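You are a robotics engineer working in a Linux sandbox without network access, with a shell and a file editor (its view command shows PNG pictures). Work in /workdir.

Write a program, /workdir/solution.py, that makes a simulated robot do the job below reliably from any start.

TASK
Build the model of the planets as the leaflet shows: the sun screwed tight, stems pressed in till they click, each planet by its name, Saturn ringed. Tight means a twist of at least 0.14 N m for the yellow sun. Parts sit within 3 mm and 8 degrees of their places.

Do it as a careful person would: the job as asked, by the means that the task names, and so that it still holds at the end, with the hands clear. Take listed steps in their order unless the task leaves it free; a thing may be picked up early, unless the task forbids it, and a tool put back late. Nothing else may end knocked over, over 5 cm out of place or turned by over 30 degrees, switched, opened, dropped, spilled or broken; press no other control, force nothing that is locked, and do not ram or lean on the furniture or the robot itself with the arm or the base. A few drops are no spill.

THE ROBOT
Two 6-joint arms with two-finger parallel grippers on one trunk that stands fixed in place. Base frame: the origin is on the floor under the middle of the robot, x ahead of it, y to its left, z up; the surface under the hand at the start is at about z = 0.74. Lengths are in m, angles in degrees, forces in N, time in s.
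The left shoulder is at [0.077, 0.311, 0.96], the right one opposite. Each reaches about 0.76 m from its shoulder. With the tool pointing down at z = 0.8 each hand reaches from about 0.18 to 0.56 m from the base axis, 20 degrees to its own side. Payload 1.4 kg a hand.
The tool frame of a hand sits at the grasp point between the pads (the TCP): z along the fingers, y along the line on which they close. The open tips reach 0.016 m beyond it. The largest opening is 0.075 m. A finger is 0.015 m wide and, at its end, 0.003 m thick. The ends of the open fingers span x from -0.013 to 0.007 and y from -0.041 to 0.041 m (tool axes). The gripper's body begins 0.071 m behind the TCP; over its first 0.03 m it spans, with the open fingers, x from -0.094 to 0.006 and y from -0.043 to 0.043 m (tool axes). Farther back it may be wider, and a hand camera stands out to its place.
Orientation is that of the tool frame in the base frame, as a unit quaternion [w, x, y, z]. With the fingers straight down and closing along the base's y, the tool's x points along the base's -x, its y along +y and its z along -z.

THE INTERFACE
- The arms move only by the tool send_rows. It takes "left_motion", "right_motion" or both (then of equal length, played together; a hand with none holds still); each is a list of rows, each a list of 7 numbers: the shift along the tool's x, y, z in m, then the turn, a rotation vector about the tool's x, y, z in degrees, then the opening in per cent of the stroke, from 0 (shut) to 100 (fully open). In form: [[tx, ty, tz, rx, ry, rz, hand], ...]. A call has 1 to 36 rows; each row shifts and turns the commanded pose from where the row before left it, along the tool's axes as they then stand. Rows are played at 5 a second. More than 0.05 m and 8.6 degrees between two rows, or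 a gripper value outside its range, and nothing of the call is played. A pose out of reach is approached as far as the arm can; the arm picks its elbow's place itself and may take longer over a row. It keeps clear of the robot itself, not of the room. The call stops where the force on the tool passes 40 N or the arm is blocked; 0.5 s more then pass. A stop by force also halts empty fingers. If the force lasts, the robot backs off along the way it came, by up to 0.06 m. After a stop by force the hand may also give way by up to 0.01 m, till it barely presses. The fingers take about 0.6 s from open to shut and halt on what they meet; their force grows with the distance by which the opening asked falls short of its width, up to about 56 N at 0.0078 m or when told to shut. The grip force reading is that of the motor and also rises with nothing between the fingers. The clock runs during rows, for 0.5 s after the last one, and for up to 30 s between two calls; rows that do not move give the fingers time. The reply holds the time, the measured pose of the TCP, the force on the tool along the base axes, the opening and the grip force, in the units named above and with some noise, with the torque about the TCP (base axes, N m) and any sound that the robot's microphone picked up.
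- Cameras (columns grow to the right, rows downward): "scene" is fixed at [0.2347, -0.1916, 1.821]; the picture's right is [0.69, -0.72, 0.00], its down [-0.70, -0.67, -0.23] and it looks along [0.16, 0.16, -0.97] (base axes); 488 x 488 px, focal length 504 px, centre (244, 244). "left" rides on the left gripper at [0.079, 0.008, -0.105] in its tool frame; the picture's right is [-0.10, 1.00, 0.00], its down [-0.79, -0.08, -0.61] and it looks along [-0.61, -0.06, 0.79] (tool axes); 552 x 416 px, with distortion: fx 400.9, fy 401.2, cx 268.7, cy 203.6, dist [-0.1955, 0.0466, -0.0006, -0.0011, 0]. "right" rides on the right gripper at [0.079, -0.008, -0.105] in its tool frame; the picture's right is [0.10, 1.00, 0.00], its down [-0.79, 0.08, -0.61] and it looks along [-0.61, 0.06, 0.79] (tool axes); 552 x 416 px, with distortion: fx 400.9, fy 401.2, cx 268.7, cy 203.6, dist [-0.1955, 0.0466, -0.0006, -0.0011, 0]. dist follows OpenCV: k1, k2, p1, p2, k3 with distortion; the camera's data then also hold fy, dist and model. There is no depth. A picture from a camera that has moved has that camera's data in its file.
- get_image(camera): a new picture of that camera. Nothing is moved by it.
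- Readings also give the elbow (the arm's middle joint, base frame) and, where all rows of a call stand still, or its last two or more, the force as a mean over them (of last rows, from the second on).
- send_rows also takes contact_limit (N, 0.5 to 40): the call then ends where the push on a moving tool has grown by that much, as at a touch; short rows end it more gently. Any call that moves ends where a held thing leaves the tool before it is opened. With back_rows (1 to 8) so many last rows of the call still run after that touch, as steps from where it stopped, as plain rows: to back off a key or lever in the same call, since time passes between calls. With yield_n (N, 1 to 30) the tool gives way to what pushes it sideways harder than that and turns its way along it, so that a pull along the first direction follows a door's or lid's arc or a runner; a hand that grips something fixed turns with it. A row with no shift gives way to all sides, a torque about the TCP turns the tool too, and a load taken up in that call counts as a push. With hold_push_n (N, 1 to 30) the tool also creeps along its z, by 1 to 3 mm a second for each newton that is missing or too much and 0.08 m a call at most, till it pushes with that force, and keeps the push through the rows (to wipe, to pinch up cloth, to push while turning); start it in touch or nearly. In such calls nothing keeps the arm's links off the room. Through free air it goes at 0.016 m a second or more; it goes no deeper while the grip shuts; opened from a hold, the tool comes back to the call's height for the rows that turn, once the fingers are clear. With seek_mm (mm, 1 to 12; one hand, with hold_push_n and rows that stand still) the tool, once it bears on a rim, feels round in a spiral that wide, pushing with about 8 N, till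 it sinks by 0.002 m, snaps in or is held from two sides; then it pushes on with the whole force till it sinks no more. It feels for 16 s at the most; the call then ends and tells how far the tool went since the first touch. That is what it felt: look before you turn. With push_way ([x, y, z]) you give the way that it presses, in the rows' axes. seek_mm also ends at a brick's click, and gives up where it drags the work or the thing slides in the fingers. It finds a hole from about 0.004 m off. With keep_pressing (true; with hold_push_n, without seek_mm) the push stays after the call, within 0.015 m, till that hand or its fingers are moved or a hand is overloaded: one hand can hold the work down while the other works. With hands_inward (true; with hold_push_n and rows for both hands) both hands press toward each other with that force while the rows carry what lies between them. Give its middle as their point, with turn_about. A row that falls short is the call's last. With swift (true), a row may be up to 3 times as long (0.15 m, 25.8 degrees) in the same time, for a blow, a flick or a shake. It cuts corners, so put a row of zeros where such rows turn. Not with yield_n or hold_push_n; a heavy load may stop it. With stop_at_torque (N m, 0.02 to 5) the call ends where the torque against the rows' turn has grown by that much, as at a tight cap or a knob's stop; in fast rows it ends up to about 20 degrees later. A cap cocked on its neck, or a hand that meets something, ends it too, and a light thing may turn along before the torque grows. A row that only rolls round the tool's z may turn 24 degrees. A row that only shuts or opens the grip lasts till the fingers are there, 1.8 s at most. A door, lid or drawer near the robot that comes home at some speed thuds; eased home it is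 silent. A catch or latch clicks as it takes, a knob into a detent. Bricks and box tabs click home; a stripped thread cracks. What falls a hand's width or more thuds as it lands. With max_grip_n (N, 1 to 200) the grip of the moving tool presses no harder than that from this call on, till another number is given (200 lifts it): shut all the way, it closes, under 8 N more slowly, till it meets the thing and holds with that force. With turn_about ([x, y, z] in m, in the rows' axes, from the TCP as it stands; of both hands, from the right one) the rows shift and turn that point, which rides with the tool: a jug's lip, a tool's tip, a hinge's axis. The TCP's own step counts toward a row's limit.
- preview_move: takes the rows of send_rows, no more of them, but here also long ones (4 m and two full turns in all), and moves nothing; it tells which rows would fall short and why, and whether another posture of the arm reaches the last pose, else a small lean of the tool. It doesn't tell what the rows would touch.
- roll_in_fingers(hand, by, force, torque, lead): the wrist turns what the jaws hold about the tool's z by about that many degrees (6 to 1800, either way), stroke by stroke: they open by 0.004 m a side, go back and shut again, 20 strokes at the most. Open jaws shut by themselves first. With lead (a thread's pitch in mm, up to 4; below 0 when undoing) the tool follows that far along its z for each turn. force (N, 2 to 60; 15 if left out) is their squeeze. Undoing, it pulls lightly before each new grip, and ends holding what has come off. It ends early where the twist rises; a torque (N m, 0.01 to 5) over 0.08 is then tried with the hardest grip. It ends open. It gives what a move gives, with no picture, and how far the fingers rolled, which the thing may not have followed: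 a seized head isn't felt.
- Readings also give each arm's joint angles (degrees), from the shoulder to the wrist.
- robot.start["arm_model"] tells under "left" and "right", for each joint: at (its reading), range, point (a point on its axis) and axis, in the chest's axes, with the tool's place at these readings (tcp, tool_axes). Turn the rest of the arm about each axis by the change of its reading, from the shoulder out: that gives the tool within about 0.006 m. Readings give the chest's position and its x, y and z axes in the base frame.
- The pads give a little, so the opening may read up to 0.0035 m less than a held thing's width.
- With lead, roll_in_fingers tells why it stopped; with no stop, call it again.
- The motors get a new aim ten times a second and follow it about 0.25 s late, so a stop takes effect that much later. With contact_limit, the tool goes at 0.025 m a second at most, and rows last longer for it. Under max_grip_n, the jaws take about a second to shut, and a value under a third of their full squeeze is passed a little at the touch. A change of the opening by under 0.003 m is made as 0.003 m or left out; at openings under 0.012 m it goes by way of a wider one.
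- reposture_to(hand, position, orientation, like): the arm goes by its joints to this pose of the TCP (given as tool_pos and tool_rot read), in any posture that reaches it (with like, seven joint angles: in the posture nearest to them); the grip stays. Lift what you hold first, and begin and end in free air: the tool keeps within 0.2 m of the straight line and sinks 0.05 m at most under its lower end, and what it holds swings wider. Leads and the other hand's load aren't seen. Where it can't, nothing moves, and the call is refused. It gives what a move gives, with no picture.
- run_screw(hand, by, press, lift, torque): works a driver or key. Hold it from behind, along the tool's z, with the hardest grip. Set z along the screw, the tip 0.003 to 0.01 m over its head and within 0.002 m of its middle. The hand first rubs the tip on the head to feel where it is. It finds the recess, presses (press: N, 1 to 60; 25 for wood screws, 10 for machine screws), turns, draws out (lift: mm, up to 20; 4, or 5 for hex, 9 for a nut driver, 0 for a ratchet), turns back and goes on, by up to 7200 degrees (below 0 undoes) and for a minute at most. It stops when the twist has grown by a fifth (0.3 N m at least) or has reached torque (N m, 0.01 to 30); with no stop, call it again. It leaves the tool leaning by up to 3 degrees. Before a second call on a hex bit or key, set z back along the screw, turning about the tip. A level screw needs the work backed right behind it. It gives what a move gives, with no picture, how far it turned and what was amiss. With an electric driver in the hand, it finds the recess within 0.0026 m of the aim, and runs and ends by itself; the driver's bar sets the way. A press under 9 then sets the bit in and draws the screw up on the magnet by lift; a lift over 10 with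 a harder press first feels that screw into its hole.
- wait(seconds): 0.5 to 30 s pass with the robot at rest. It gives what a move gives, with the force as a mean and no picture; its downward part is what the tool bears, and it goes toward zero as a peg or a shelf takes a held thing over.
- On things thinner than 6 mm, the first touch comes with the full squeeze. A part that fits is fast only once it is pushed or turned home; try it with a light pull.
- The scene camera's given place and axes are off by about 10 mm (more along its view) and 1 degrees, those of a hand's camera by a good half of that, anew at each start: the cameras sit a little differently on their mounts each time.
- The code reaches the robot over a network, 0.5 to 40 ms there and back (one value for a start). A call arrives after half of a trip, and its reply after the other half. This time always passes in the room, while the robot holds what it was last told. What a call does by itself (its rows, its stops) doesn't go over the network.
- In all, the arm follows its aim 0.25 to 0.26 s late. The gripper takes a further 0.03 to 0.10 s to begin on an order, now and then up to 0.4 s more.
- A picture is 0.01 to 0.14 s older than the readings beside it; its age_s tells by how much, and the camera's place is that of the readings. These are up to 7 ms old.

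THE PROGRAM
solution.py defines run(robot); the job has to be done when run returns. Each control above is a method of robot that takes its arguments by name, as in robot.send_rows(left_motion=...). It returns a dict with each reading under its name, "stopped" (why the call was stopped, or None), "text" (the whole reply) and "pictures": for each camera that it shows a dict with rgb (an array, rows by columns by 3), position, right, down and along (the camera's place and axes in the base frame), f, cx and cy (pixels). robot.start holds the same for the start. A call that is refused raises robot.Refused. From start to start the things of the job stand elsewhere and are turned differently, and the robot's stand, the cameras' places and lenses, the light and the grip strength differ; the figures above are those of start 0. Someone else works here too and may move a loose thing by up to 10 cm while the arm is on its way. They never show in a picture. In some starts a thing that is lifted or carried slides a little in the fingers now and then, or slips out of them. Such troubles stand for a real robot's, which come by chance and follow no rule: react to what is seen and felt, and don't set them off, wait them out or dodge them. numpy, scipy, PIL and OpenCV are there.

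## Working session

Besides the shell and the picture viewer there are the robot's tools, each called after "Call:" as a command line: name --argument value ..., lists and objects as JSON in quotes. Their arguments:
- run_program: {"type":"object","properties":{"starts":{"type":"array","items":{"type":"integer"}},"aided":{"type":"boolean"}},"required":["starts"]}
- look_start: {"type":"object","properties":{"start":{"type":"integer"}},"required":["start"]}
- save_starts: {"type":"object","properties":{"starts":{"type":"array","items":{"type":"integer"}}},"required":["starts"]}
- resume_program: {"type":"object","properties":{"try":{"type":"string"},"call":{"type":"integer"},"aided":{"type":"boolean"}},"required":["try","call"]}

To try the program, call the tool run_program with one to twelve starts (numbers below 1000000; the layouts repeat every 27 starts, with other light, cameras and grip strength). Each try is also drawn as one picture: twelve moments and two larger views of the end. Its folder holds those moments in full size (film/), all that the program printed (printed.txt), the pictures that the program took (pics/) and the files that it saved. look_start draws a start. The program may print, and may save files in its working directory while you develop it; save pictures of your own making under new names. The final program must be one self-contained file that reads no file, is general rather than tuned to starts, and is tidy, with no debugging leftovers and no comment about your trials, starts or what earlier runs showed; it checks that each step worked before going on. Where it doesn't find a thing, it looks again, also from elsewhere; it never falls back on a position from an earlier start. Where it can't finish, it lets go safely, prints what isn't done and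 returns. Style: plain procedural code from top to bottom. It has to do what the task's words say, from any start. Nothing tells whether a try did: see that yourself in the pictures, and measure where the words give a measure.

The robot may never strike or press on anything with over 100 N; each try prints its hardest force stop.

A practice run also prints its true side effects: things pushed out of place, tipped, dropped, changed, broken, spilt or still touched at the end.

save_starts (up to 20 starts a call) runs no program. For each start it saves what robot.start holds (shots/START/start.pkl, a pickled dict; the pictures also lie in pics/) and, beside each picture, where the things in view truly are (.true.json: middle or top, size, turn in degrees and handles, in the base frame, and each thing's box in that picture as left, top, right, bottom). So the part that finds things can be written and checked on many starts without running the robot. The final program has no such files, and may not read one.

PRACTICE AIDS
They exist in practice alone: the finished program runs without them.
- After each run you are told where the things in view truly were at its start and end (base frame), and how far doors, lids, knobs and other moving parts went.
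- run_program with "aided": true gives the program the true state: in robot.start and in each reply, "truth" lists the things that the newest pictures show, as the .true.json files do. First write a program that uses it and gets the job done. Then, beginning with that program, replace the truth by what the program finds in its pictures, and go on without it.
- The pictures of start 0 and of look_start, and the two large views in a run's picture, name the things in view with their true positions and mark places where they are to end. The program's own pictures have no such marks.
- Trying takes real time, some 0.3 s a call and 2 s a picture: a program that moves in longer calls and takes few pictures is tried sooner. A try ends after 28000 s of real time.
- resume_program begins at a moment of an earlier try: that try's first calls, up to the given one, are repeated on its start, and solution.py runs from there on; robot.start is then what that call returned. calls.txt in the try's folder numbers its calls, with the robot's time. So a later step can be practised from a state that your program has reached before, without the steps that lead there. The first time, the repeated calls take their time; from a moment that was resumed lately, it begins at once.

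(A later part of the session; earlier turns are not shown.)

```bash
cd /workdir; ls; ls dev; wc -l dev/m*.py; cat dev/build.sh; ls runs | tail -20; df -h /workdir | tail -1
```

```text
__pycache__
dev
pics
runs
shots
solution.py
start0
tmp
__pycache__
ba0.py
ba1.py
build.sh
cal.py
cal2.py
cal3.py
cam.py
cr.py
crop.py
cs.py
dry.py
ed.py
en.py
fl.sh
harness.py
hv.py
ins.py
kin.py
lay.py
lg.sh
m1_base.py
m2_board.py
m3_parts.py
m4_table.py
m5_grip.py
m6_drag.py
m6_lying.py
m7_build.py
m8_begin.py
mont.py
off.py
ov.py
pl.py
rk.py
slip.py
sum.sh
tr.py
trk.py
v.py
vm.py
world.py
x1.py
x10.py
x11.py
x12.py
x13.py
x14.py
x15.py
x16.py
x17.py
x18.py
x19.py
x2.py
x20.py
x3.py
x30.py
x31.py
x4.py
x5.py
x6.py
x7.py
x8.py
x9.py
x_survey.py
xbase.py
xdrop.py
xfull.py
xlib.py
xlie.py
xlog.py
   402 dev/m1_base.py
   411 dev/m2_board.py
   323 dev/m3_parts.py
   292 dev/m4_table.py
   427 dev/m5_grip.py
   117 dev/m6_drag.py
   178 dev/m6_lying.py
   196 dev/m7_build.py
   162 dev/m8_begin.py
    12 dev/mont.py
  2520 total
#!/bin/bash
# build.sh [experiment.py]: dev build with harness, or the final one without arguments
cd /workdir/dev
if [ -n "$1" ]; then cat m[1-9]*.py harness.py "$1" > ../solution.py; else cat m[1-9]*.py > ../solution.py; fi
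python3 -m py_compile ../solution.py && wc -l ../solution.py
052_start184
053_start185
053_start186
053_start187
053_start190
053_start192
053_start195
054_start185
054_start186
054_start187
054_start190
054_start192
054_start195
055_start185
056_start186
056_start194
056_start201
056_start205
056_start208
056_start215
/dev/vda        252G   28G   54G  34% /
```

```bash
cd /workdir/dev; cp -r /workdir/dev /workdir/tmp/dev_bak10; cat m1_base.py
```

```text
"""Build the model of the planets as its leaflet shows.

The hands first calibrate themselves on the printed board, and draw the board into
reach by its post. Then follow the leaflet's steps: the sun, the long stems, the short
stems, the planets of the long stems, Saturn's ring, the planets of the short stems.
Every part is measured in the hand cameras before it is taken, in the fingers, and in
its place. Lengths are in metres, poses are 4 x 4 matrices in the base frame.
"""
from contextlib import suppress
from itertools import chain, product
from types import SimpleNamespace

import cv2
import numpy as np
from scipy import ndimage

# ------------------------------------------------------------------ the robot

HANDS = ('left', 'right')
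SIDE = {'left': 1, 'right': -1}
STROKE = 0.075
UPPER_ARM, FOREARM, WRIST, ELBOW_BEND = 0.264, 0.2522, 0.0738, 13.76
WRIST_IN_TOOL = np.array([-0.044, 0.0, -0.166])
JOINT_LOW = np.array([-148.0, -88, 18, -88, 2, -118])
JOINT_HIGH = np.array([173.0, 118, 175, 88, 178, 118])
STRETCHED_ELBOW = 52
STIFFNESS = np.array([80.0, 80, 80, 10, 10, 10])
UP = np.array([0.0, 0.0, 1.0])
TABLE = 0.740
TRAVEL_HEIGHT = 0.925

# Spread of an arm's errors: joint zeros, place and lean of its base, link lengths,
# turn and shift of its camera.
ERROR_SPREAD = np.repeat([0.04, 0.008, 0.01, 0.003, 0.008, 0.006], [6, 3, 3, 3, 3, 3])

# -------------------------------------------------------------------- the kit

BOARD_TOP = 0.762
BOARD_HALF = np.array([0.17, 0.08])
POST = np.array([-0.132, 0.0, 0.0])
POST_SHOULDER = 0.030
SUN_LOOSE, SUN_TIGHT = 0.0624, 0.0556
HOLES = {
    'Mercury': (-0.078, -0.040), 'Venus': (-0.055, 0.045),
    'Earth': (-0.026, -0.040), 'Mars': (0.0, 0.045),
    'Jupiter': (0.040, -0.040), 'Saturn': (0.070, 0.045),
    'Uranus': (0.115, -0.040), 'Neptune': (0.142, 0.045),
}
HOLE_RIM = 0.00575
ROWS = {'long': ('Venus', 'Mars', 'Saturn', 'Neptune'), 'short': ('Mercury', 'Earth', 'Jupiter', 'Uranus')}
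STEM_BODY = {'long': 0.060, 'short': 0.030}

# Radius, height of the middle over what it rests on, and tint of each ball. A tint is
# log(red / green) and log(blue / green), less those of the table, and their tolerances.
BALLS = {
    'sun': (0.027, 0.025, (0.0, -1.1, 0.25, 0.7)),
    'Mercury': (0.0095, 0.0075, (-0.17, 0.23, 0.11, 0.11)),
    'Venus': (0.0125, 0.0105, (-0.15, 0.05, 0.12, 0.15)),
    'Earth': (0.013, 0.011, (-0.85, 0.62, 0.4, 0.25)),
    'Mars': (0.0105, 0.0085, (0.7, -0.02, 0.35, 0.25)),
    'Jupiter': (0.022, 0.021, (0.18, -0.25, 0.2, 0.2)),
    'Saturn': (0.018, 0.017, (-0.03, -0.17, 0.11, 0.14)),
    'Uranus': (0.0155, 0.0145, (-0.9, 0.22, 0.45, 0.15)),
    'Neptune': (0.015, 0.014, (0.13, 1.07, 0.25, 0.45)),
}
TINTS = {'wood': (0, 0, 0.08, 0.1), 'tray': (-0.2, 0.29, 0.1, 0.13), 'ring': (-0.14, 0.1, 0.12, 0.16),
         'long': (0.03, -0.43, 0.18, 0.3), 'short': (-0.16, 0.22, 0.12, 0.16)}

# The tray of the stems, in its own frame.
TRAY_FLOOR, TRAY_RIM, CROSS_TOP, RACK_TOP = 0.745, 0.751, 0.753, 0.757
TRAY_HALF = np.array([0.135, 0.085])
RACKS = {'long': 0.03, 'short': -0.04}
RACK_HOLES = (-0.105, -0.06, -0.015, 0.03)
RING_SEAT, SUN_SEAT = np.array([0.092, 0.04]), np.array([0.095, -0.047])

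S = SimpleNamespace()


class Failed(Exception):
    """A step could not be done."""


# ------------------------------------------------------------------- geometry

def rot(vector):
    return cv2.Rodrigues(np.asarray(vector, float))[0]


def rotvec(matrix):
    axis = np.array([matrix[2, 1] - matrix[1, 2], matrix[0, 2] - matrix[2, 0],
                     matrix[1, 0] - matrix[0, 1]]) / 2
    return axis / max(norm(axis), 1e-12) * np.arctan2(norm(axis), (np.trace(matrix[:3, :3]) - 1) / 2)


def norm(vector):
    return np.linalg.norm(vector, axis=-1)


def unit(vector):
    return vector / np.maximum(norm(vector), 1e-12)[..., None]


def wrap(degrees):
    return (degrees + 180) % 360 - 180


def bearing(vector):
    return np.degrees(np.arctan2(vector[1], vector[0]))


def level(degrees):
    """The horizontal direction with this bearing."""
    angle = np.radians(degrees)
    return np.stack([np.cos(angle), np.sin(angle), 0 * angle], -1)


def pose(matrix, point):
    result = np.eye(4)
    result[:3, :3], result[:3, 3] = matrix, point
    return result


def inverse(frame):
    return pose(frame[:3, :3].T, -frame[:3, :3].T @ frame[:3, 3])


def place(frame, points):
    return np.asarray(points) @ frame[:3, :3].T + frame[:3, 3]


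def shifted(frame, shift):
    return pose(frame[:3, :3], frame[:3, 3] + shift)


def turned(frame, vector, pivot):
    matrix = rot(vector)
    return pose(matrix, pivot - matrix @ pivot) @ frame


def flat_pose(x, y, yaw, height=BOARD_TOP):
    """The frame of something that lies flat at this place."""
    return pose(rot(np.radians(yaw) * UP), [x, y, height])


def axis_pose(point, axis):
    """A frame at `point` with its z along `axis`."""
    normal = np.cross(UP, axis)
    return pose(rot(unit(normal + [1e-12, 0, 0]) * np.arctan2(norm(normal), axis[2])), point)


def lean_of(frame):
    return np.degrees(np.arccos(np.clip(frame[2, 2], -1, 1)))


def tool_pose(point, heading, tilt, held=(0, 0, 0)):
    """The tool with its point `held` at `point`, its camera looking along `heading`
    and its fingers leaning that way by `tilt`."""
    matrix = rot(np.radians(heading) * UP) @ rot([0, np.pi - np.radians(tilt), 0])
    return pose(matrix, point - matrix @ np.asarray(held))


def heading_of(tool):
    return wrap(bearing(tool[:3, 1]) - 90)


def tilt_of(tool):
    return np.degrees(np.arctan2(-tool[2, 0], -tool[2, 2]))


def solve(residuals, start, spread, scale=np.inf, steps=3):
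    """Robust least squares for unknowns that lie within `spread` of zero.
    Returns them, their residuals and their covariance."""
    x = np.array(start, float)
    for _ in range(steps):
        now = residuals(x)
        slope = np.array([(residuals(x + 1e-6 * e) - now) * 1e6 for e in np.eye(len(x))]).T
        weight = 1 / (1 + (now / scale) ** 2)
        normal = slope.T @ (slope * weight[:, None]) + np.diag(1 / spread ** 2)
        x -= np.linalg.solve(normal, slope.T @ (weight * now) + x / spread ** 2)
    return x, residuals(x), np.linalg.inv(normal)


# ----------------------------------------------------------------- kinematics

def shoulder(hand):
    return np.array([0.06, 0.3 * SIDE[hand], 0.96])


def radial(hand, point):
    return bearing(point - shoulder(hand))


def posture(hand, tool):
    """Joint angles, joint axes and points on these axes; the elbow is straight
    where the pose is out of reach."""
    base, x_axis, z_axis = shoulder(hand), tool[:3, 0], tool[:3, 2]
    wrist = place(tool, WRIST_IN_TOOL)
    yaw = radial(hand, wrist)
    out, across = level(yaw), level(yaw + 90)
    pitch = np.arctan2(z_axis @ out, z_axis[2]) % (2 * np.pi)
    neck = wrist - WRIST * (np.sin(pitch) * out + np.cos(pitch) * UP)
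    top = base + 0.02 * out
    span = neck - top
    cosine = (span @ span - UPPER_ARM ** 2 - FOREARM ** 2) / (2 * UPPER_ARM * FOREARM)
    bend = np.arccos(np.clip(cosine, -1, 1))
    lift = np.arctan2(span @ out, span[2]) - np.arctan2(
        FOREARM * np.sin(bend), UPPER_ARM + FOREARM * np.cos(bend))
    elbow = top + UPPER_ARM * (np.sin(lift) * out + np.cos(lift) * UP)
    pivot = np.cos(pitch) * out - np.sin(pitch) * UP
    swing = np.arcsin(np.clip(z_axis @ across, -1, 1))
    roll = np.arctan2(-pivot @ tool[:3, 1], pivot @ x_axis)
    angles = np.degrees([0, lift, bend, pitch - lift - bend, SIDE[hand] * swing, -SIDE[hand] * roll])
    angles += [-SIDE[hand] * yaw, 0, ELBOW_BEND - 100 * max(cosine - 1, 0), -ELBOW_BEND, 90, 0]
    return angles, (UP, across, across, across, pivot, z_axis), (base, top, elbow, neck, wrist, wrist)


def true_pose(hand, read, errors=None):
    """Where the tool truly is when the motors read this pose."""
    errors = S.errors[hand] if errors is None else errors
    _, axes, points = posture(hand, read)
    links = np.array([unit(points[2] - points[1]), unit(points[3] - points[2]), axes[1]])
    tool = shifted(read, errors[12:15] @ links)
    for joint in range(5, -1, -1):
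        tool = turned(tool, errors[joint] * axes[joint], points[joint])
    return shifted(turned(tool, errors[9:12], points[0]), errors[6:9])


def read_pose(hand, tool):
    """What the motors must read for the tool to be truly at this pose."""
    read = tool
    for _ in range(4):
        read = read @ inverse(true_pose(hand, read)) @ tool
    return read


def joint_room(hand, read):
    """Degrees that are left to the nearest joint limit."""
    angles = posture(hand, read)[0]
    return min((angles - JOINT_LOW).min(), (JOINT_HIGH - angles).min())


def stretch(hand, read):
    """Degrees by which the elbow is straighter than is good: the arm's errors then grow beyond those calibrated."""
    return max(STRETCHED_ELBOW - posture(hand, read)[0][2], 0)


def reachable(hand, tool, room=2.0):
    return joint_room(hand, tool) > -25 and joint_room(hand, read_pose(hand, tool)) > room


def bent(hand, read, angles):
    """This pose after the joints have turned on by these angles."""
    _, axes, points = posture(hand, read)
    for joint in range(5, -1, -1):
        read = turned(read, angles[joint] * axes[joint], points[joint])
    return read


def pushing(hand, read, force, point):
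    """The command under which the soft joints, held at this pose, exert this force at this point."""
    _, axes, points = posture(hand, read)
    return bent(hand, read, (np.cross(point - np.array(points), force) * axes).sum(1) / STIFFNESS)


def camera_mount(hand, errors):
    return S.mount[hand] @ pose(rot(errors[15:18]), errors[18:21])


# --------------------------------------------------------------------- motion

def reading(hand):
    w, *axis = S.reply[hand + '_tool_rot']
    vector = unit(np.array(axis)) * 2 * np.arctan2(norm(np.array(axis)), w)
    return pose(rot(vector), S.reply[hand + '_tool_pos'])


def tool_now(hand):
    return true_pose(hand, reading(hand))


def gap_now(hand):
    return S.reply[hand + '_finger_gap']


def send(hand, rows, **options):
    """Play rows of shifts and turns at the present opening; True if all were played."""
    opening = 100 * S.opening[hand] / STROKE
    rows = [[float(value) for value in row] + [opening] for row in rows]
    for first in range(0, len(rows), 36):
        S.reply = S.robot.send_rows(**{hand + '_motion': rows[first:first + 36]}, **options)
        S.heard += S.reply['text'].lower()
        if S.reply['stopped']:
            S.command[hand] = reading(hand)
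            return False
    return True


def follow(hand, reads, step=0.03, rest=0, **options):
    """Lead the command through these poses of the motors, in steps of at most `step`."""
    rows, last = [], S.command[hand]
    for goal in reads:
        shift, turn = goal[:3, 3] - last[:3, 3], rotvec(last[:3, :3].T @ goal[:3, :3])
        count = 1 + int(max(norm(shift) / step, np.degrees(norm(turn)) / 7))
        for index in range(count):
            axes = last[:3, :3] @ rot(turn * index / count)
            rows.append(np.r_[axes.T @ shift, np.degrees(turn)] / count)
        last = goal
    S.command[hand] = last
    return send(hand, rows + [np.zeros(6)] * rest, **options)


def follow_on(hand, reads, rest=0):
    """Follow these poses from the first on, with the lead that the command has over it."""
    turn, shift = S.command[hand][:3, :3] @ reads[0][:3, :3].T, (S.command[hand] - reads[0])[:3, 3]
    return follow(hand, [pose(turn @ read[:3, :3], read[:3, 3] + shift) for read in reads[1:]], rest=rest)


def nudge(hand, shift, step=0.01, **options):
    return follow(hand, [shifted(S.command[hand], np.asarray(shift))], step, **options)


def move(hand, tool, step=0.02, **options):
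    """Go straight from where the tool is to this pose."""
    goal, now = read_pose(hand, tool), reading(hand)
    if norm(now[:3, 3] - S.command[hand][:3, 3]) > 0.004:
        S.command[hand] = now
    return follow(hand, [goal], step, **options)


def settle(hand, tool, within):
    """Correct for sag and friction till the tool is at this pose, or as low as it can get.
    The longer that takes, the less exact it need be."""
    goal = read_pose(hand, tool)
    for slack in 1 + 0.06 * np.arange(9) ** 2:
        now, command = reading(hand), S.command[hand]
        shift, turn = goal[:3, 3] - now[:3, 3], rotvec(goal[:3, :3] @ now[:3, :3].T)
        if norm(shift) < slack * within and np.degrees(norm(turn)) < slack or norm((command - now)[:2, 3]) > 0.012:
            return
        shift[2] = max(shift[2], -0.005)
        if shift[2] < 0 and command[2, 3] < now[2, 3] - (0.005 if shift[2] > -0.004 else 0.012):
            goal[2, 3], shift[2] = now[2, 3], now[2, 3] - command[2, 3]
        if not follow(hand, [shifted(turned(command, turn, command[:3, 3]), shift)], 0.01):
            return


def swing_path(hand, start, goal):
    """Poses between two, on an arc round the shoulder, so that they stay in reach."""
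    def polar(tool):
        yaw = radial(hand, tool[:3, 3])
        return np.array([yaw, norm((tool[:3, 3] - shoulder(hand))[:2]), tool[2, 3],
                         wrap(heading_of(tool) - yaw), tilt_of(tool)])
    first, last = polar(start), polar(goal)
    count = 1 + int(np.max(np.abs(last - first) / [3.2, 0.028, 0.028, 4.5, 5]))
    path = []
    for yaw, radius, height, roll, tilt in np.linspace(first, last, count + 1)[1:-1]:
        point = shoulder(hand) + radius * level(yaw)
        path.append(tool_pose(np.r_[point[:2], height], yaw + roll, tilt))
    return path + [goal]


def raised(hand, tool, height):
    """This pose at the given height or over it, drawn in as far as the reach asks."""
    tool = shifted(tool, max(height - tool[2, 3], 0) * UP)
    inward = -level(radial(hand, tool[:3, 3]))
    for back in np.arange(0, 0.15, 0.005):
        if reachable(hand, shifted(tool, (back - 0.005) * inward), 4):
            return shifted(tool, back * inward)
    return tool


def travel(hand, tool, height=TRAVEL_HEIGHT):
    """Go up, over everything, and down to this pose."""
    for _ in range(3):
        if norm(reading(hand)[:3, 3] - S.command[hand][:3, 3]) > 0.004:
            S.command[hand] = reading(hand)
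        start = raised(hand, tool_now(hand), height)
        path = [start] + [raised(hand, stop, 0) for stop in swing_path(hand, start, raised(hand, tool, height))]
        if not follow(hand, [read_pose(hand, stop) for stop in path + [tool]], 0.04, rest=1):
            break
        if norm(tool_now(hand)[:3, 3] - tool[:3, 3]) < 0.025:
            return settle(hand, tool, 0.005)
    raise Failed(f'the {hand} arm did not get through: {S.reply["stopped"] or "out of reach"}')


def grip(hand, opening, force=200):
    S.opening[hand] = float(np.clip(opening, 0, STROKE))
    send(hand, [np.zeros(6)] * 2, max_grip_n=force)


def park(hand):
    rest = np.array([0.27, 0.46 * SIDE[hand], 0.95])
    if norm(tool_now(hand)[:3, 3] - rest) > 0.03:
        travel(hand, tool_pose(rest, 15 * SIDE[hand], 5))


def use(hand):
    """Make room for this hand."""
    park('right' if hand == 'left' else 'left')
    S.hand = hand
```

```bash
cd /workdir/dev; cat m2_board.py
```

```text
# ------------------------------------------------------------------- pictures

def look(hand):
    """A new picture with its lens, and the camera's and the tool's true poses."""
    picture = S.robot.get_image(camera=hand)['pictures'][hand]
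    rgb = cv2.GaussianBlur(picture['rgb'].astype(np.float32), (0, 0), 0.6)
    view = SimpleNamespace(
        hand=hand, rgb=rgb, root=np.sqrt(rgb + 10), read=reading(hand), gap=gap_now(hand),
        focal=np.array([picture['f'], picture.get('fy', picture['f'])]),
        centre=np.array([picture['cx'], picture['cy']]) - 0.5,
        dist=np.array(picture.get('dist', np.zeros(5)), float),
        tints=cv2.blur(np.log((rgb[..., ::2] + 10) / (rgb[..., 1:2] + 10)), (3, 3)),
        bright=rgb @ np.float32([0.3, 0.5, 0.2]),
        blue=(rgb[..., 2] - rgb[..., 0]) / (rgb[..., 2] + rgb[..., 0] + 20))
    across, down = cv2.Sobel(view.root, -1, 1, 0) / 8, cv2.Sobel(view.root, -1, 0, 1) / 8
    view.grain = cv2.GaussianBlur(np.dstack([(across * across).sum(2), (across * down).sum(2),
                                             (down * down).sum(2)]), (0, 0), 1.3)
    return aim(view)


def aim(view):
    view.tool = true_pose(view.hand, view.read)
    view.camera = view.tool @ camera_mount(view.hand, S.errors[view.hand])
    return view


def project(view, points, camera=None):
    local = place(inverse(view.camera if camera is None else camera), points)
    x, y = np.moveaxis(np.clip(local[..., :2] / np.maximum(local[..., 2:], 1e-4), -3, 3), -1, 0)
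    k1, k2, p1, p2, k3 = view.dist
    r2 = x * x + y * y
    gain = 1 + r2 * (k1 + r2 * (k2 + r2 * k3))
    return np.stack([x * gain + 2 * p1 * x * y + p2 * (r2 + 2 * x * x),
                     y * gain + 2 * p2 * x * y + p1 * (r2 + 2 * y * y)], -1) * view.focal + view.centre


def rays_of(view, pixels):
    """The directions in which these pixels look."""
    flat = cv2.undistortPoints(((pixels - view.centre) / view.focal)[:, None], np.eye(3), view.dist)[:, 0]
    return np.c_[flat, np.ones(len(flat))] @ view.camera[:3, :3].T


def tinted(view, tint):
    """Where the picture has this tint."""
    return norm((view.tints - np.float32(S.cast[view.hand] + tint[:2])) / np.float32(tint[2:])) < 1


def learn_cast(hand, views):
    """The table's tint in this hand's camera: the commonest of the warm ones."""
    tints = np.vstack([view.tints[::4, ::4].reshape(-1, 2) for view in views])
    cast = np.median(tints[tints[:, 0] - tints[:, 1] > 0.2], 0)
    S.cast[hand] = np.median(tints[norm(tints - cast) < 0.1], 0)


def in_picture(view, pixels, border=4):
    return np.all((pixels > border) & (pixels < np.array(view.bright.shape[::-1]) - 1 - border), -1)


def sample(image, pixels):
    grid = np.float32(pixels).reshape(-1, 2)
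    count = len(grid)
    grid = np.pad(grid, ((0, 256 - count % 256), (0, 0))).reshape(-1, 256, 2)
    values = cv2.remap(image, grid, None, cv2.INTER_LINEAR, borderMode=cv2.BORDER_REPLICATE)
    return values.reshape((-1,) + image.shape[2:])[:count].reshape(pixels.shape[:-1] + image.shape[2:])


def viewpoint(target, heading, tilt, distance):
    """The tool pose from which the camera sees `target` this far away, just off the fingertips."""
    ahead = np.array([0.079, 0, -0.105]) + distance * unit(np.array([-0.5, 0, 0.866]))
    return tool_pose(np.asarray(target), heading, tilt, ahead)


def outline_pixels(view, points, tangents):
    """Pixels of an anticlockwise outline, with its outward normals in the picture."""
    pixels = project(view, points)
    along = unit(project(view, points + 1e-4 * tangents) - pixels)
    return pixels, np.stack([-along[..., 1], along[..., 0]], -1)


def profiles(image, pixels, normals, reach):
    """The image along each normal, in half pixels, averaged over three lines."""
    offsets = np.arange(-reach - 5, reach + 5.1, 0.5)
    lines = pixels[:, None] + normals[:, None] * offsets[:, None]
    sideways = (normals[:, ::-1] * [1, -1])[:, None]
    return sum(sample(image, lines + k * sideways) for k in (-1, 0, 1)) / 3, offsets


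def crossing(view, pixels, normals):
    """From -1 to 1: how clearly an edge crosses each normal squarely."""
    xx, xy, yy = np.moveaxis(sample(view.grain, pixels), -1, 0)
    x, y = np.moveaxis(normals, -1, 0)
    return (2 * (xx * x * x + 2 * xy * x * y + yy * y * y) - xx - yy) / (xx + yy + 0.012)


def best_peaks(response, allowed, offsets, reach, least):
    """Offset of the best peak on each profile, and whether there is one."""
    before, after = np.roll(response, 1, 1), np.roll(response, -1, 1)
    peak = allowed & (response >= before) & (response > after) & (response > least)
    peak &= np.abs(offsets) <= reach
    worth = peak * np.sqrt(np.abs(response)) * np.exp(-0.5 * (offsets / reach) ** 2)
    at = np.arange(len(response)), worth.argmax(1)
    bend = np.minimum(before[at] + after[at] - 2 * response[at], -1e-6)
    return offsets[at[1]] + 0.25 * np.clip((before[at] - after[at]) / bend, -2, 2), peak[at]


def fit_outline(view, outline, detect, spread, reaches, blur=0.0):
    """Draw a model's outline onto the edges in the picture. Returns the model's
    unknowns, their covariance and, for each outline point, whether it lies on an edge."""
    x = np.zeros(len(spread))
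    for reach in reaches:
        pixels, normals = outline_pixels(view, *outline(x))
        offsets, found = detect(x, pixels, normals, reach)
        found &= in_picture(view, pixels)
        edges = pixels + normals * offsets[:, None]

        def misses(x):
            return ((project(view, outline(x)[0]) - edges) * normals).sum(1)[found] / (0.7 + 0.7 * blur)
        x, miss, covariance = solve(misses, x, spread, reach / 3.5, 2)
    agrees = found.copy()
    agrees[found] = np.abs(miss) < 1.3
    return x, covariance, agrees


def match_patterns(view, camera, images, patterns, middle, reach, yaws, cell):
    """Score, place and yaw of the best match of these flat patterns within `reach` of `middle`."""
    size, margin = len(patterns[0]), round(reach / cell)
    steps = (np.arange(size + 2 * margin) - size // 2 - margin) * cell
    x, y = np.meshgrid(steps, steps)
    pixels = project(view, middle + np.stack([x, y, 0 * x], -1), camera)
    maps = [sample(np.float32(image), pixels) * in_picture(view, pixels, 0) for image in images]
    matches = []
    for yaw in yaws:
        turn = cv2.getRotationMatrix2D((size // 2, size // 2), -float(yaw), 1)
        scores = sum(cv2.matchTemplate(image, cv2.warpAffine(pattern, turn, (size, size)), cv2.TM_CCORR)
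                     for image, pattern in zip(maps, patterns))
        _, score, _, at = cv2.minMaxLoc(scores)
        matches.append((score, *(middle[:2] + (np.array(at) - margin) * cell), yaw))
    return max(matches)


# ------------------------------------------------------------------ the board

ORBIT, RIM, FAR_EDGE, NEAR_EDGE = range(4)


def hole(name):
    return np.r_[HOLES[name], 0.0]


def spot_of(kind):
    """Where in the board's frame the middle of this ball, or of the ring, is to be put."""
    if kind == 'sun':
        return POST + SUN_LOOSE * UP
    if kind == 'ring':
        return spot_of('Saturn') + 0.002 * UP
    return hole(kind) + (STEM_BODY['long' if kind in ROWS['long'] else 'short'] + BALLS[kind][1]) * UP


def board_lines(eye):
    """Points, tangents and kinds of the board's orbits, free rims and edges."""
    parts = []
    for name in HOLES:
        radius = norm(hole(name) - POST)
        y = np.linspace(-0.063, 0.063, 36)
        y = y[(np.abs(y - 0.0255) > 0.006) & (y > -0.053) & (np.abs(y - hole(name)[1]) > 0.008)]
        angles = np.degrees(np.arcsin(y / radius))
        parts.append((POST + radius * level(angles), level(angles + 90), ORBIT))
        if name + ' stem' not in S.placed:
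            angles = np.arange(15, 360, 30)
            parts.append((hole(name) + HOLE_RIM * level(angles), level(angles + 90), RIM))
    for side in range(4):
        out, along = level(90 * side), level(90 * side + 90)
        distance, half = BOARD_HALF[side % 2], BOARD_HALF[1 - side % 2]
        steps = np.arange(0.008 - half, half - 0.004, 0.008)[:, None]
        parts.append((distance * out + steps * along, along + 0 * steps,
                      NEAR_EDGE if eye @ out > distance else FAR_EDGE))
    return (np.vstack([part[0] for part in parts]), np.vstack([part[1] for part in parts]),
            np.concatenate([np.full(len(part[0]), part[2]) for part in parts]))


def track_board(view, guess, spread, reaches=(8, 6, 4, 3, 2)):
    """The board's pose as this view shows it, from a near guess; None if it doesn't fit."""
    points, tangents, kinds = board_lines(place(inverse(guess), view.camera[:3, 3]))
    kind = kinds[:, None]

    def moved(x):
        return shifted(turned(guess, x[:3], view.tool[:3, 3]), x[3:])

    def outline(x):
        frame = moved(x)
        return place(frame, points), tangents @ frame[:3, :3].T

    def detect(x, pixels, normals, reach):
        bright, offsets = profiles(view.bright, pixels, normals, reach)
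        blue = profiles(view.blue, pixels, normals, reach)[0]
        slope = ndimage.gaussian_filter1d(bright, 1.6, axis=1, order=1)
        ridge = -4 * ndimage.gaussian_filter1d(bright, 2.0, axis=1, order=2)
        inner, outer = np.roll(blue, 8, 1), np.roll(blue, -8, 1)
        allowed = np.select(
            [kind == ORBIT, kind == RIM, kind == FAR_EDGE],
            [(inner > 0.12) & (outer > 0.12), (outer > 0.12) & (np.roll(blue, 3, 1) < 0),
             (inner > 0.12) & (outer < -0.06)], (inner > 0.12) & (np.roll(blue, -3, 1) > 0.12))
        response = np.select([kind == ORBIT, kind == FAR_EDGE], [ridge, slope], -slope)
        return best_peaks(response, allowed, offsets, reach, 1.2)

    x, _, agrees = fit_outline(view, outline, detect, spread, reaches)
    pixels, normals = outline_pixels(view, *outline(x))
    open_blue = np.minimum(*[sample(view.blue, pixels + k * normals) for k in (-4, 4)]) > 0.12
    orbits = (kinds == ORBIT) & open_blue & in_picture(view, pixels)
    if orbits.sum() < (25 if reaches[0] > 8 else 12) or agrees[orbits].mean() < 0.75 or agrees[kinds != ORBIT].sum() < 15:
        return None
    return moved(x)


def board_pattern(cell):
    """The board from above: where it is blue, and where it is printed on."""
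    steps = np.arange(-round(0.2 / cell), round(0.2 / cell) + 1) * cell
    x, y = np.meshgrid(steps, steps)
    beyond = np.maximum(np.abs(x) - BOARD_HALF[0], np.abs(y) - BOARD_HALF[1])
    ink = np.zeros(x.shape)
    for hx, hy in HOLES.values():
        orbit = np.abs(np.hypot(x - POST[0], y) - np.hypot(hx - POST[0], hy)) < cell / 2
        label = (np.abs(x - hx) < 0.019) & (np.abs(y - hy + 0.02) < 0.004)
        ink = np.max([ink, 0.5 * orbit * (x > POST[0]), 0.7 * label,
                      np.hypot(x - hx, y - hy) < HOLE_RIM], 0)
    ink = ndimage.gaussian_filter(ink, 0.002 / cell) - ndimage.gaussian_filter(ink, 0.009 / cell)
    return np.float32(np.where(beyond < 0, 1, -1.0 * (beyond < 0.02))), np.float32(ink * (beyond < 0))


def match_board(view, camera, middle, reach, yaws, cell):
    """The flat pose near `middle` at which the board's pattern best matches the picture."""
    cover = cv2.morphologyEx(np.uint8(view.blue > 0.12), cv2.MORPH_CLOSE, np.ones((13, 13))) > 0
    red = view.rgb[..., 0]
    ink = np.clip((red - cv2.medianBlur(np.uint8(red), 21)) / 60, 0, 1) * cover
    images = 1.0 * cover - (view.blue < -0.1) * ~cover, 25 * cv2.blur(ink, (3, 3))
    return match_patterns(view, camera, images, board_pattern(cell), np.r_[middle[:2], BOARD_TOP],
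                          reach, yaws, cell)[1:]


def search_board(view, calibrated=True):
    """The board's pose, wherever it lies in this view; None if it isn't seen."""
    spread = np.repeat([0.01, 0.005] if calibrated else [0.05, 0.02], 3)
    leans = [0 * UP] + list(np.outer([0.012 if calibrated else 0.06], level(np.arange(0, 360, 60))).reshape(-1, 3))
    eye, ray = view.camera[:3, 3], view.camera[:3, 2]
    middle = eye + ray * min((BOARD_TOP - eye[2]) / min(ray[2], -0.1), 0.35)
    for lean in leans:
        camera = turned(view.camera, lean, view.tool[:3, 3])
        x, y, yaw = match_board(view, camera, middle, 0.24, np.arange(0, 360, 4), 0.004)
        for flip in (0, 180):
            near = match_board(view, camera, np.array([x, y]), 0.04, yaw + flip + np.arange(-6, 6.1, 1.5), 0.002)
            board = track_board(view, view.camera @ inverse(camera) @ flat_pose(*near), spread,
                                (12, 10, 8, 6, 4, 3, 2))
            if board is not None:
                return board
    return None


def flattened(board):
    return flat_pose(*board[:2, 3], bearing(board[:3, 0]))


def pin(part, spot):
    """Note that this part stands on the board at this spot of the board's frame."""
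    part.state, part.spot, part.seen_from = 'placed', spot, S.board_seen_from
    part.frame, part.doubt = axis_pose(place(S.board, spot), UP), spread_of(0.004, 0.0005)
    return part


def set_board(board, camera):
    """Note the board's pose as this camera saw it, and with it that of all that is built on it."""
    S.board, S.board_seen_from = board, camera
    for part in S.parts:
        if part.state == 'placed':
            pin(part, part.spot)


def see_board(view):
    """Bring the board's pose up to date from this view; False if it doesn't show it."""
    spread = np.array([0.006, 0.006, 0.01, 0.003, 0.003, 0.002])
    board = track_board(view, flattened(S.board), spread)
    if board is None:
        yaws = bearing(S.board[:3, 0]) + np.arange(-3, 3.1, 1.5)
        board = track_board(view, flat_pose(*match_board(view, view.camera, S.board[:3, 3], 0.024, yaws, 0.002)), spread)
    if board is None:
        board = search_board(view)
    if board is not None:
        set_board(board, view.camera)
    return board is not None


def views_of(hand, target, shots):
    """Views of a place from those headings, tilts and distances that are in reach."""
    lowest = max([0.865] + [part.frame[2, 3] + part.shape.top + 0.04 for part in S.parts if part.state != 'held'])
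    lowest += 0.06 * (S.held[hand] is not None)
    for roll, tilt, distance in shots:
        heading = radial(hand, target) + roll
        for closer, steeper in product(np.arange(0, 0.2, 0.02), (0, 10, 20, 28)):
            tool = viewpoint(target - closer * level(heading - roll), heading, tilt - steeper, distance)
            tool = shifted(tool, max(lowest - tool[2, 3], 0) * UP)
            if (reachable(hand, tool, 4) and not stretch(hand, read_pose(hand, tool))
                    and place(tool, [0.089, 0, -0.119])[0] > 0.17):
                travel(hand, tool, min(tool[2, 3], max(lowest, TRAVEL_HEIGHT)))
                yield look(hand)
                break


def find_board(hand):
    """Look over the board again, from farther off and from several places if need be."""
    here = S.board[:3, 3]
    for target in [here] + [here + 0.12 * level(angle) for angle in (0, 90, 270, 180)]:
        for view in views_of(hand, target, [(0, 0, 0.3), (40, 5, 0.32)]):
            if see_board(view):
                return view
    raise Failed('the board was not found')


# ---------------------------------------------------------------- calibration

def fingertip(view, side):
    return np.array([0.005, side * (view.gap / 2 + 0.0012), 0.016])


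def fingertip_pixels(views):
    """Where the open fingertips are in the picture, from those views that have bare wood behind them."""
    tips = []
    for side in (-1, 1):
        tip, root = project(views[0], place(views[0].tool, fingertip(views[0], side) - [[0, 0, 0], [0, 0, 0.01]]))
        down = unit(root - tip)
        across = np.array([down[1], -down[0]])
        u, v = np.meshgrid(np.arange(-50, 50, 0.25), np.arange(-50, 60, 0.25))
        pixels = tip + u[..., None] * across + v[..., None] * down
        best = sorted(views, key=lambda view: sample(np.uint8(tinted(view, TINTS['wood'])), pixels).sum())[-3:]
        patch = np.uint8(np.median([sample(view.rgb[..., 0], pixels) for view in best], 0))
        dark = patch < cv2.threshold(patch, 0, 1, cv2.THRESH_OTSU)[0]
        labels = ndimage.label(ndimage.binary_opening(dark, np.ones((9, 9))))[0]
        finger = labels == np.bincount(labels[-1], minlength=2)[1:].argmax() + 1
        top = finger.any(1).argmax()
        if not 0 < top < 400 or not 16 < finger[top + 16].sum() < 70:
            raise Failed('the fingertips were not seen')
        tips.append(tip + u[0, finger[top + 16]].mean() * across + v[top, 0] * down)
    return np.array(tips)


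def fit_errors():
    """The arms' errors and the board's places that best explain all sightings of it."""
    count = len(ERROR_SPREAD)
    guesses = {epoch: flattened(view.camera @ seen) for view, seen, epoch in S.sightings}

    def board_at(x, epoch):
        offset = x[2 * count + 3 * list(guesses).index(epoch):][:3]
        return guesses[epoch] @ pose(rot(offset[2] * UP), np.r_[offset[:2], 0])

    def misses(x):
        errors = dict(zip(HANDS, x[:2 * count].reshape(2, count)))
        result = []
        for view, seen, epoch in S.sightings:
            camera = true_pose(view.hand, view.read, errors[view.hand]) @ camera_mount(view.hand, errors[view.hand])
            miss = inverse(camera) @ board_at(x, epoch) @ inverse(seen)
            result += [rotvec(miss) / 0.003, (place(miss, 0.16 * UP) - 0.16 * UP) / 0.0008]
        for hand, (view, pixels) in S.fingertips.items():
            tips = np.array([fingertip(view, side) for side in (-1, 1)])
            result.append((project(view, tips, camera_mount(hand, errors[hand])) - pixels).ravel() / 0.5)
        return np.concatenate(result)

    spread = np.r_[ERROR_SPREAD, ERROR_SPREAD, np.full(3 * len(guesses), 0.2)]
    x = np.r_[S.errors['left'], S.errors['right'], np.zeros(3 * len(guesses))]
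    x = solve(misses, x, spread, steps=1)[0]
    x = solve(misses, x, spread, 3, 2)[0]
    S.errors = dict(zip(HANDS, x[:2 * count].reshape(2, count)))
    for view in S.views:
        aim(view)
    set_board(board_at(x, S.sightings[-1][2]), S.sightings[-1][0].camera.copy())


def sight_board(view):
    """Add this view of the board to the calibration, if it shows the board."""
    S.views.append(view)
    known = sum(old.hand == view.hand for old, _, _ in S.sightings)
    board = None
    if known:
        board = track_board(view, S.board, np.repeat([0.02, 0.008], 3), (12, 10, 8, 6, 4, 3, 2))
    if board is None:
        board = search_board(view, known > 3)
    if board is None:
        return False
    if known and (norm((board - S.board)[:2, 3]) > 0.02 or norm(rotvec(inverse(board) @ S.board)) > 0.08):
        S.epoch += 1
    S.sightings.append((view, inverse(view.camera) @ board, S.epoch))
    if known < 4:
        fit_errors()
    return True


def calibrate(hand):
    """Find the board with this hand's camera and learn the arm's errors from views of it."""
    places = [S.board[:3, 3]] + [np.array([x, y, BOARD_TOP]) for x in (0.46, 0.32) for y in (0.0, 0.16, -0.16)]
    if not any(sight_board(view) for target in places
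               for view in views_of(hand, target, [(0, 0, 0.33), (30 * SIDE[hand], 5, 0.3)])):
        raise Failed('the board was not found')
    S.epoch += 1
    shots = [(-45, 20, 0.3), (-90, 0, 0.26), (-40, -8, 0.24), (0, 28, 0.27),
             (40, 15, 0.32), (85, 0, 0.25), (20, 0, 0.23)]
    for attempt in range(3):
        for view in views_of(hand, S.board[:3, 3] - 0.04 * attempt * level(0), shots):
            sight_board(view)
        if sum(view.hand == hand for view, _, _ in S.sightings) > 5:
            fit_errors()
            return learn_cast(hand, [view for view in S.views if view.hand == hand])
    raise Failed(f'the {hand} hand could not be calibrated')
```

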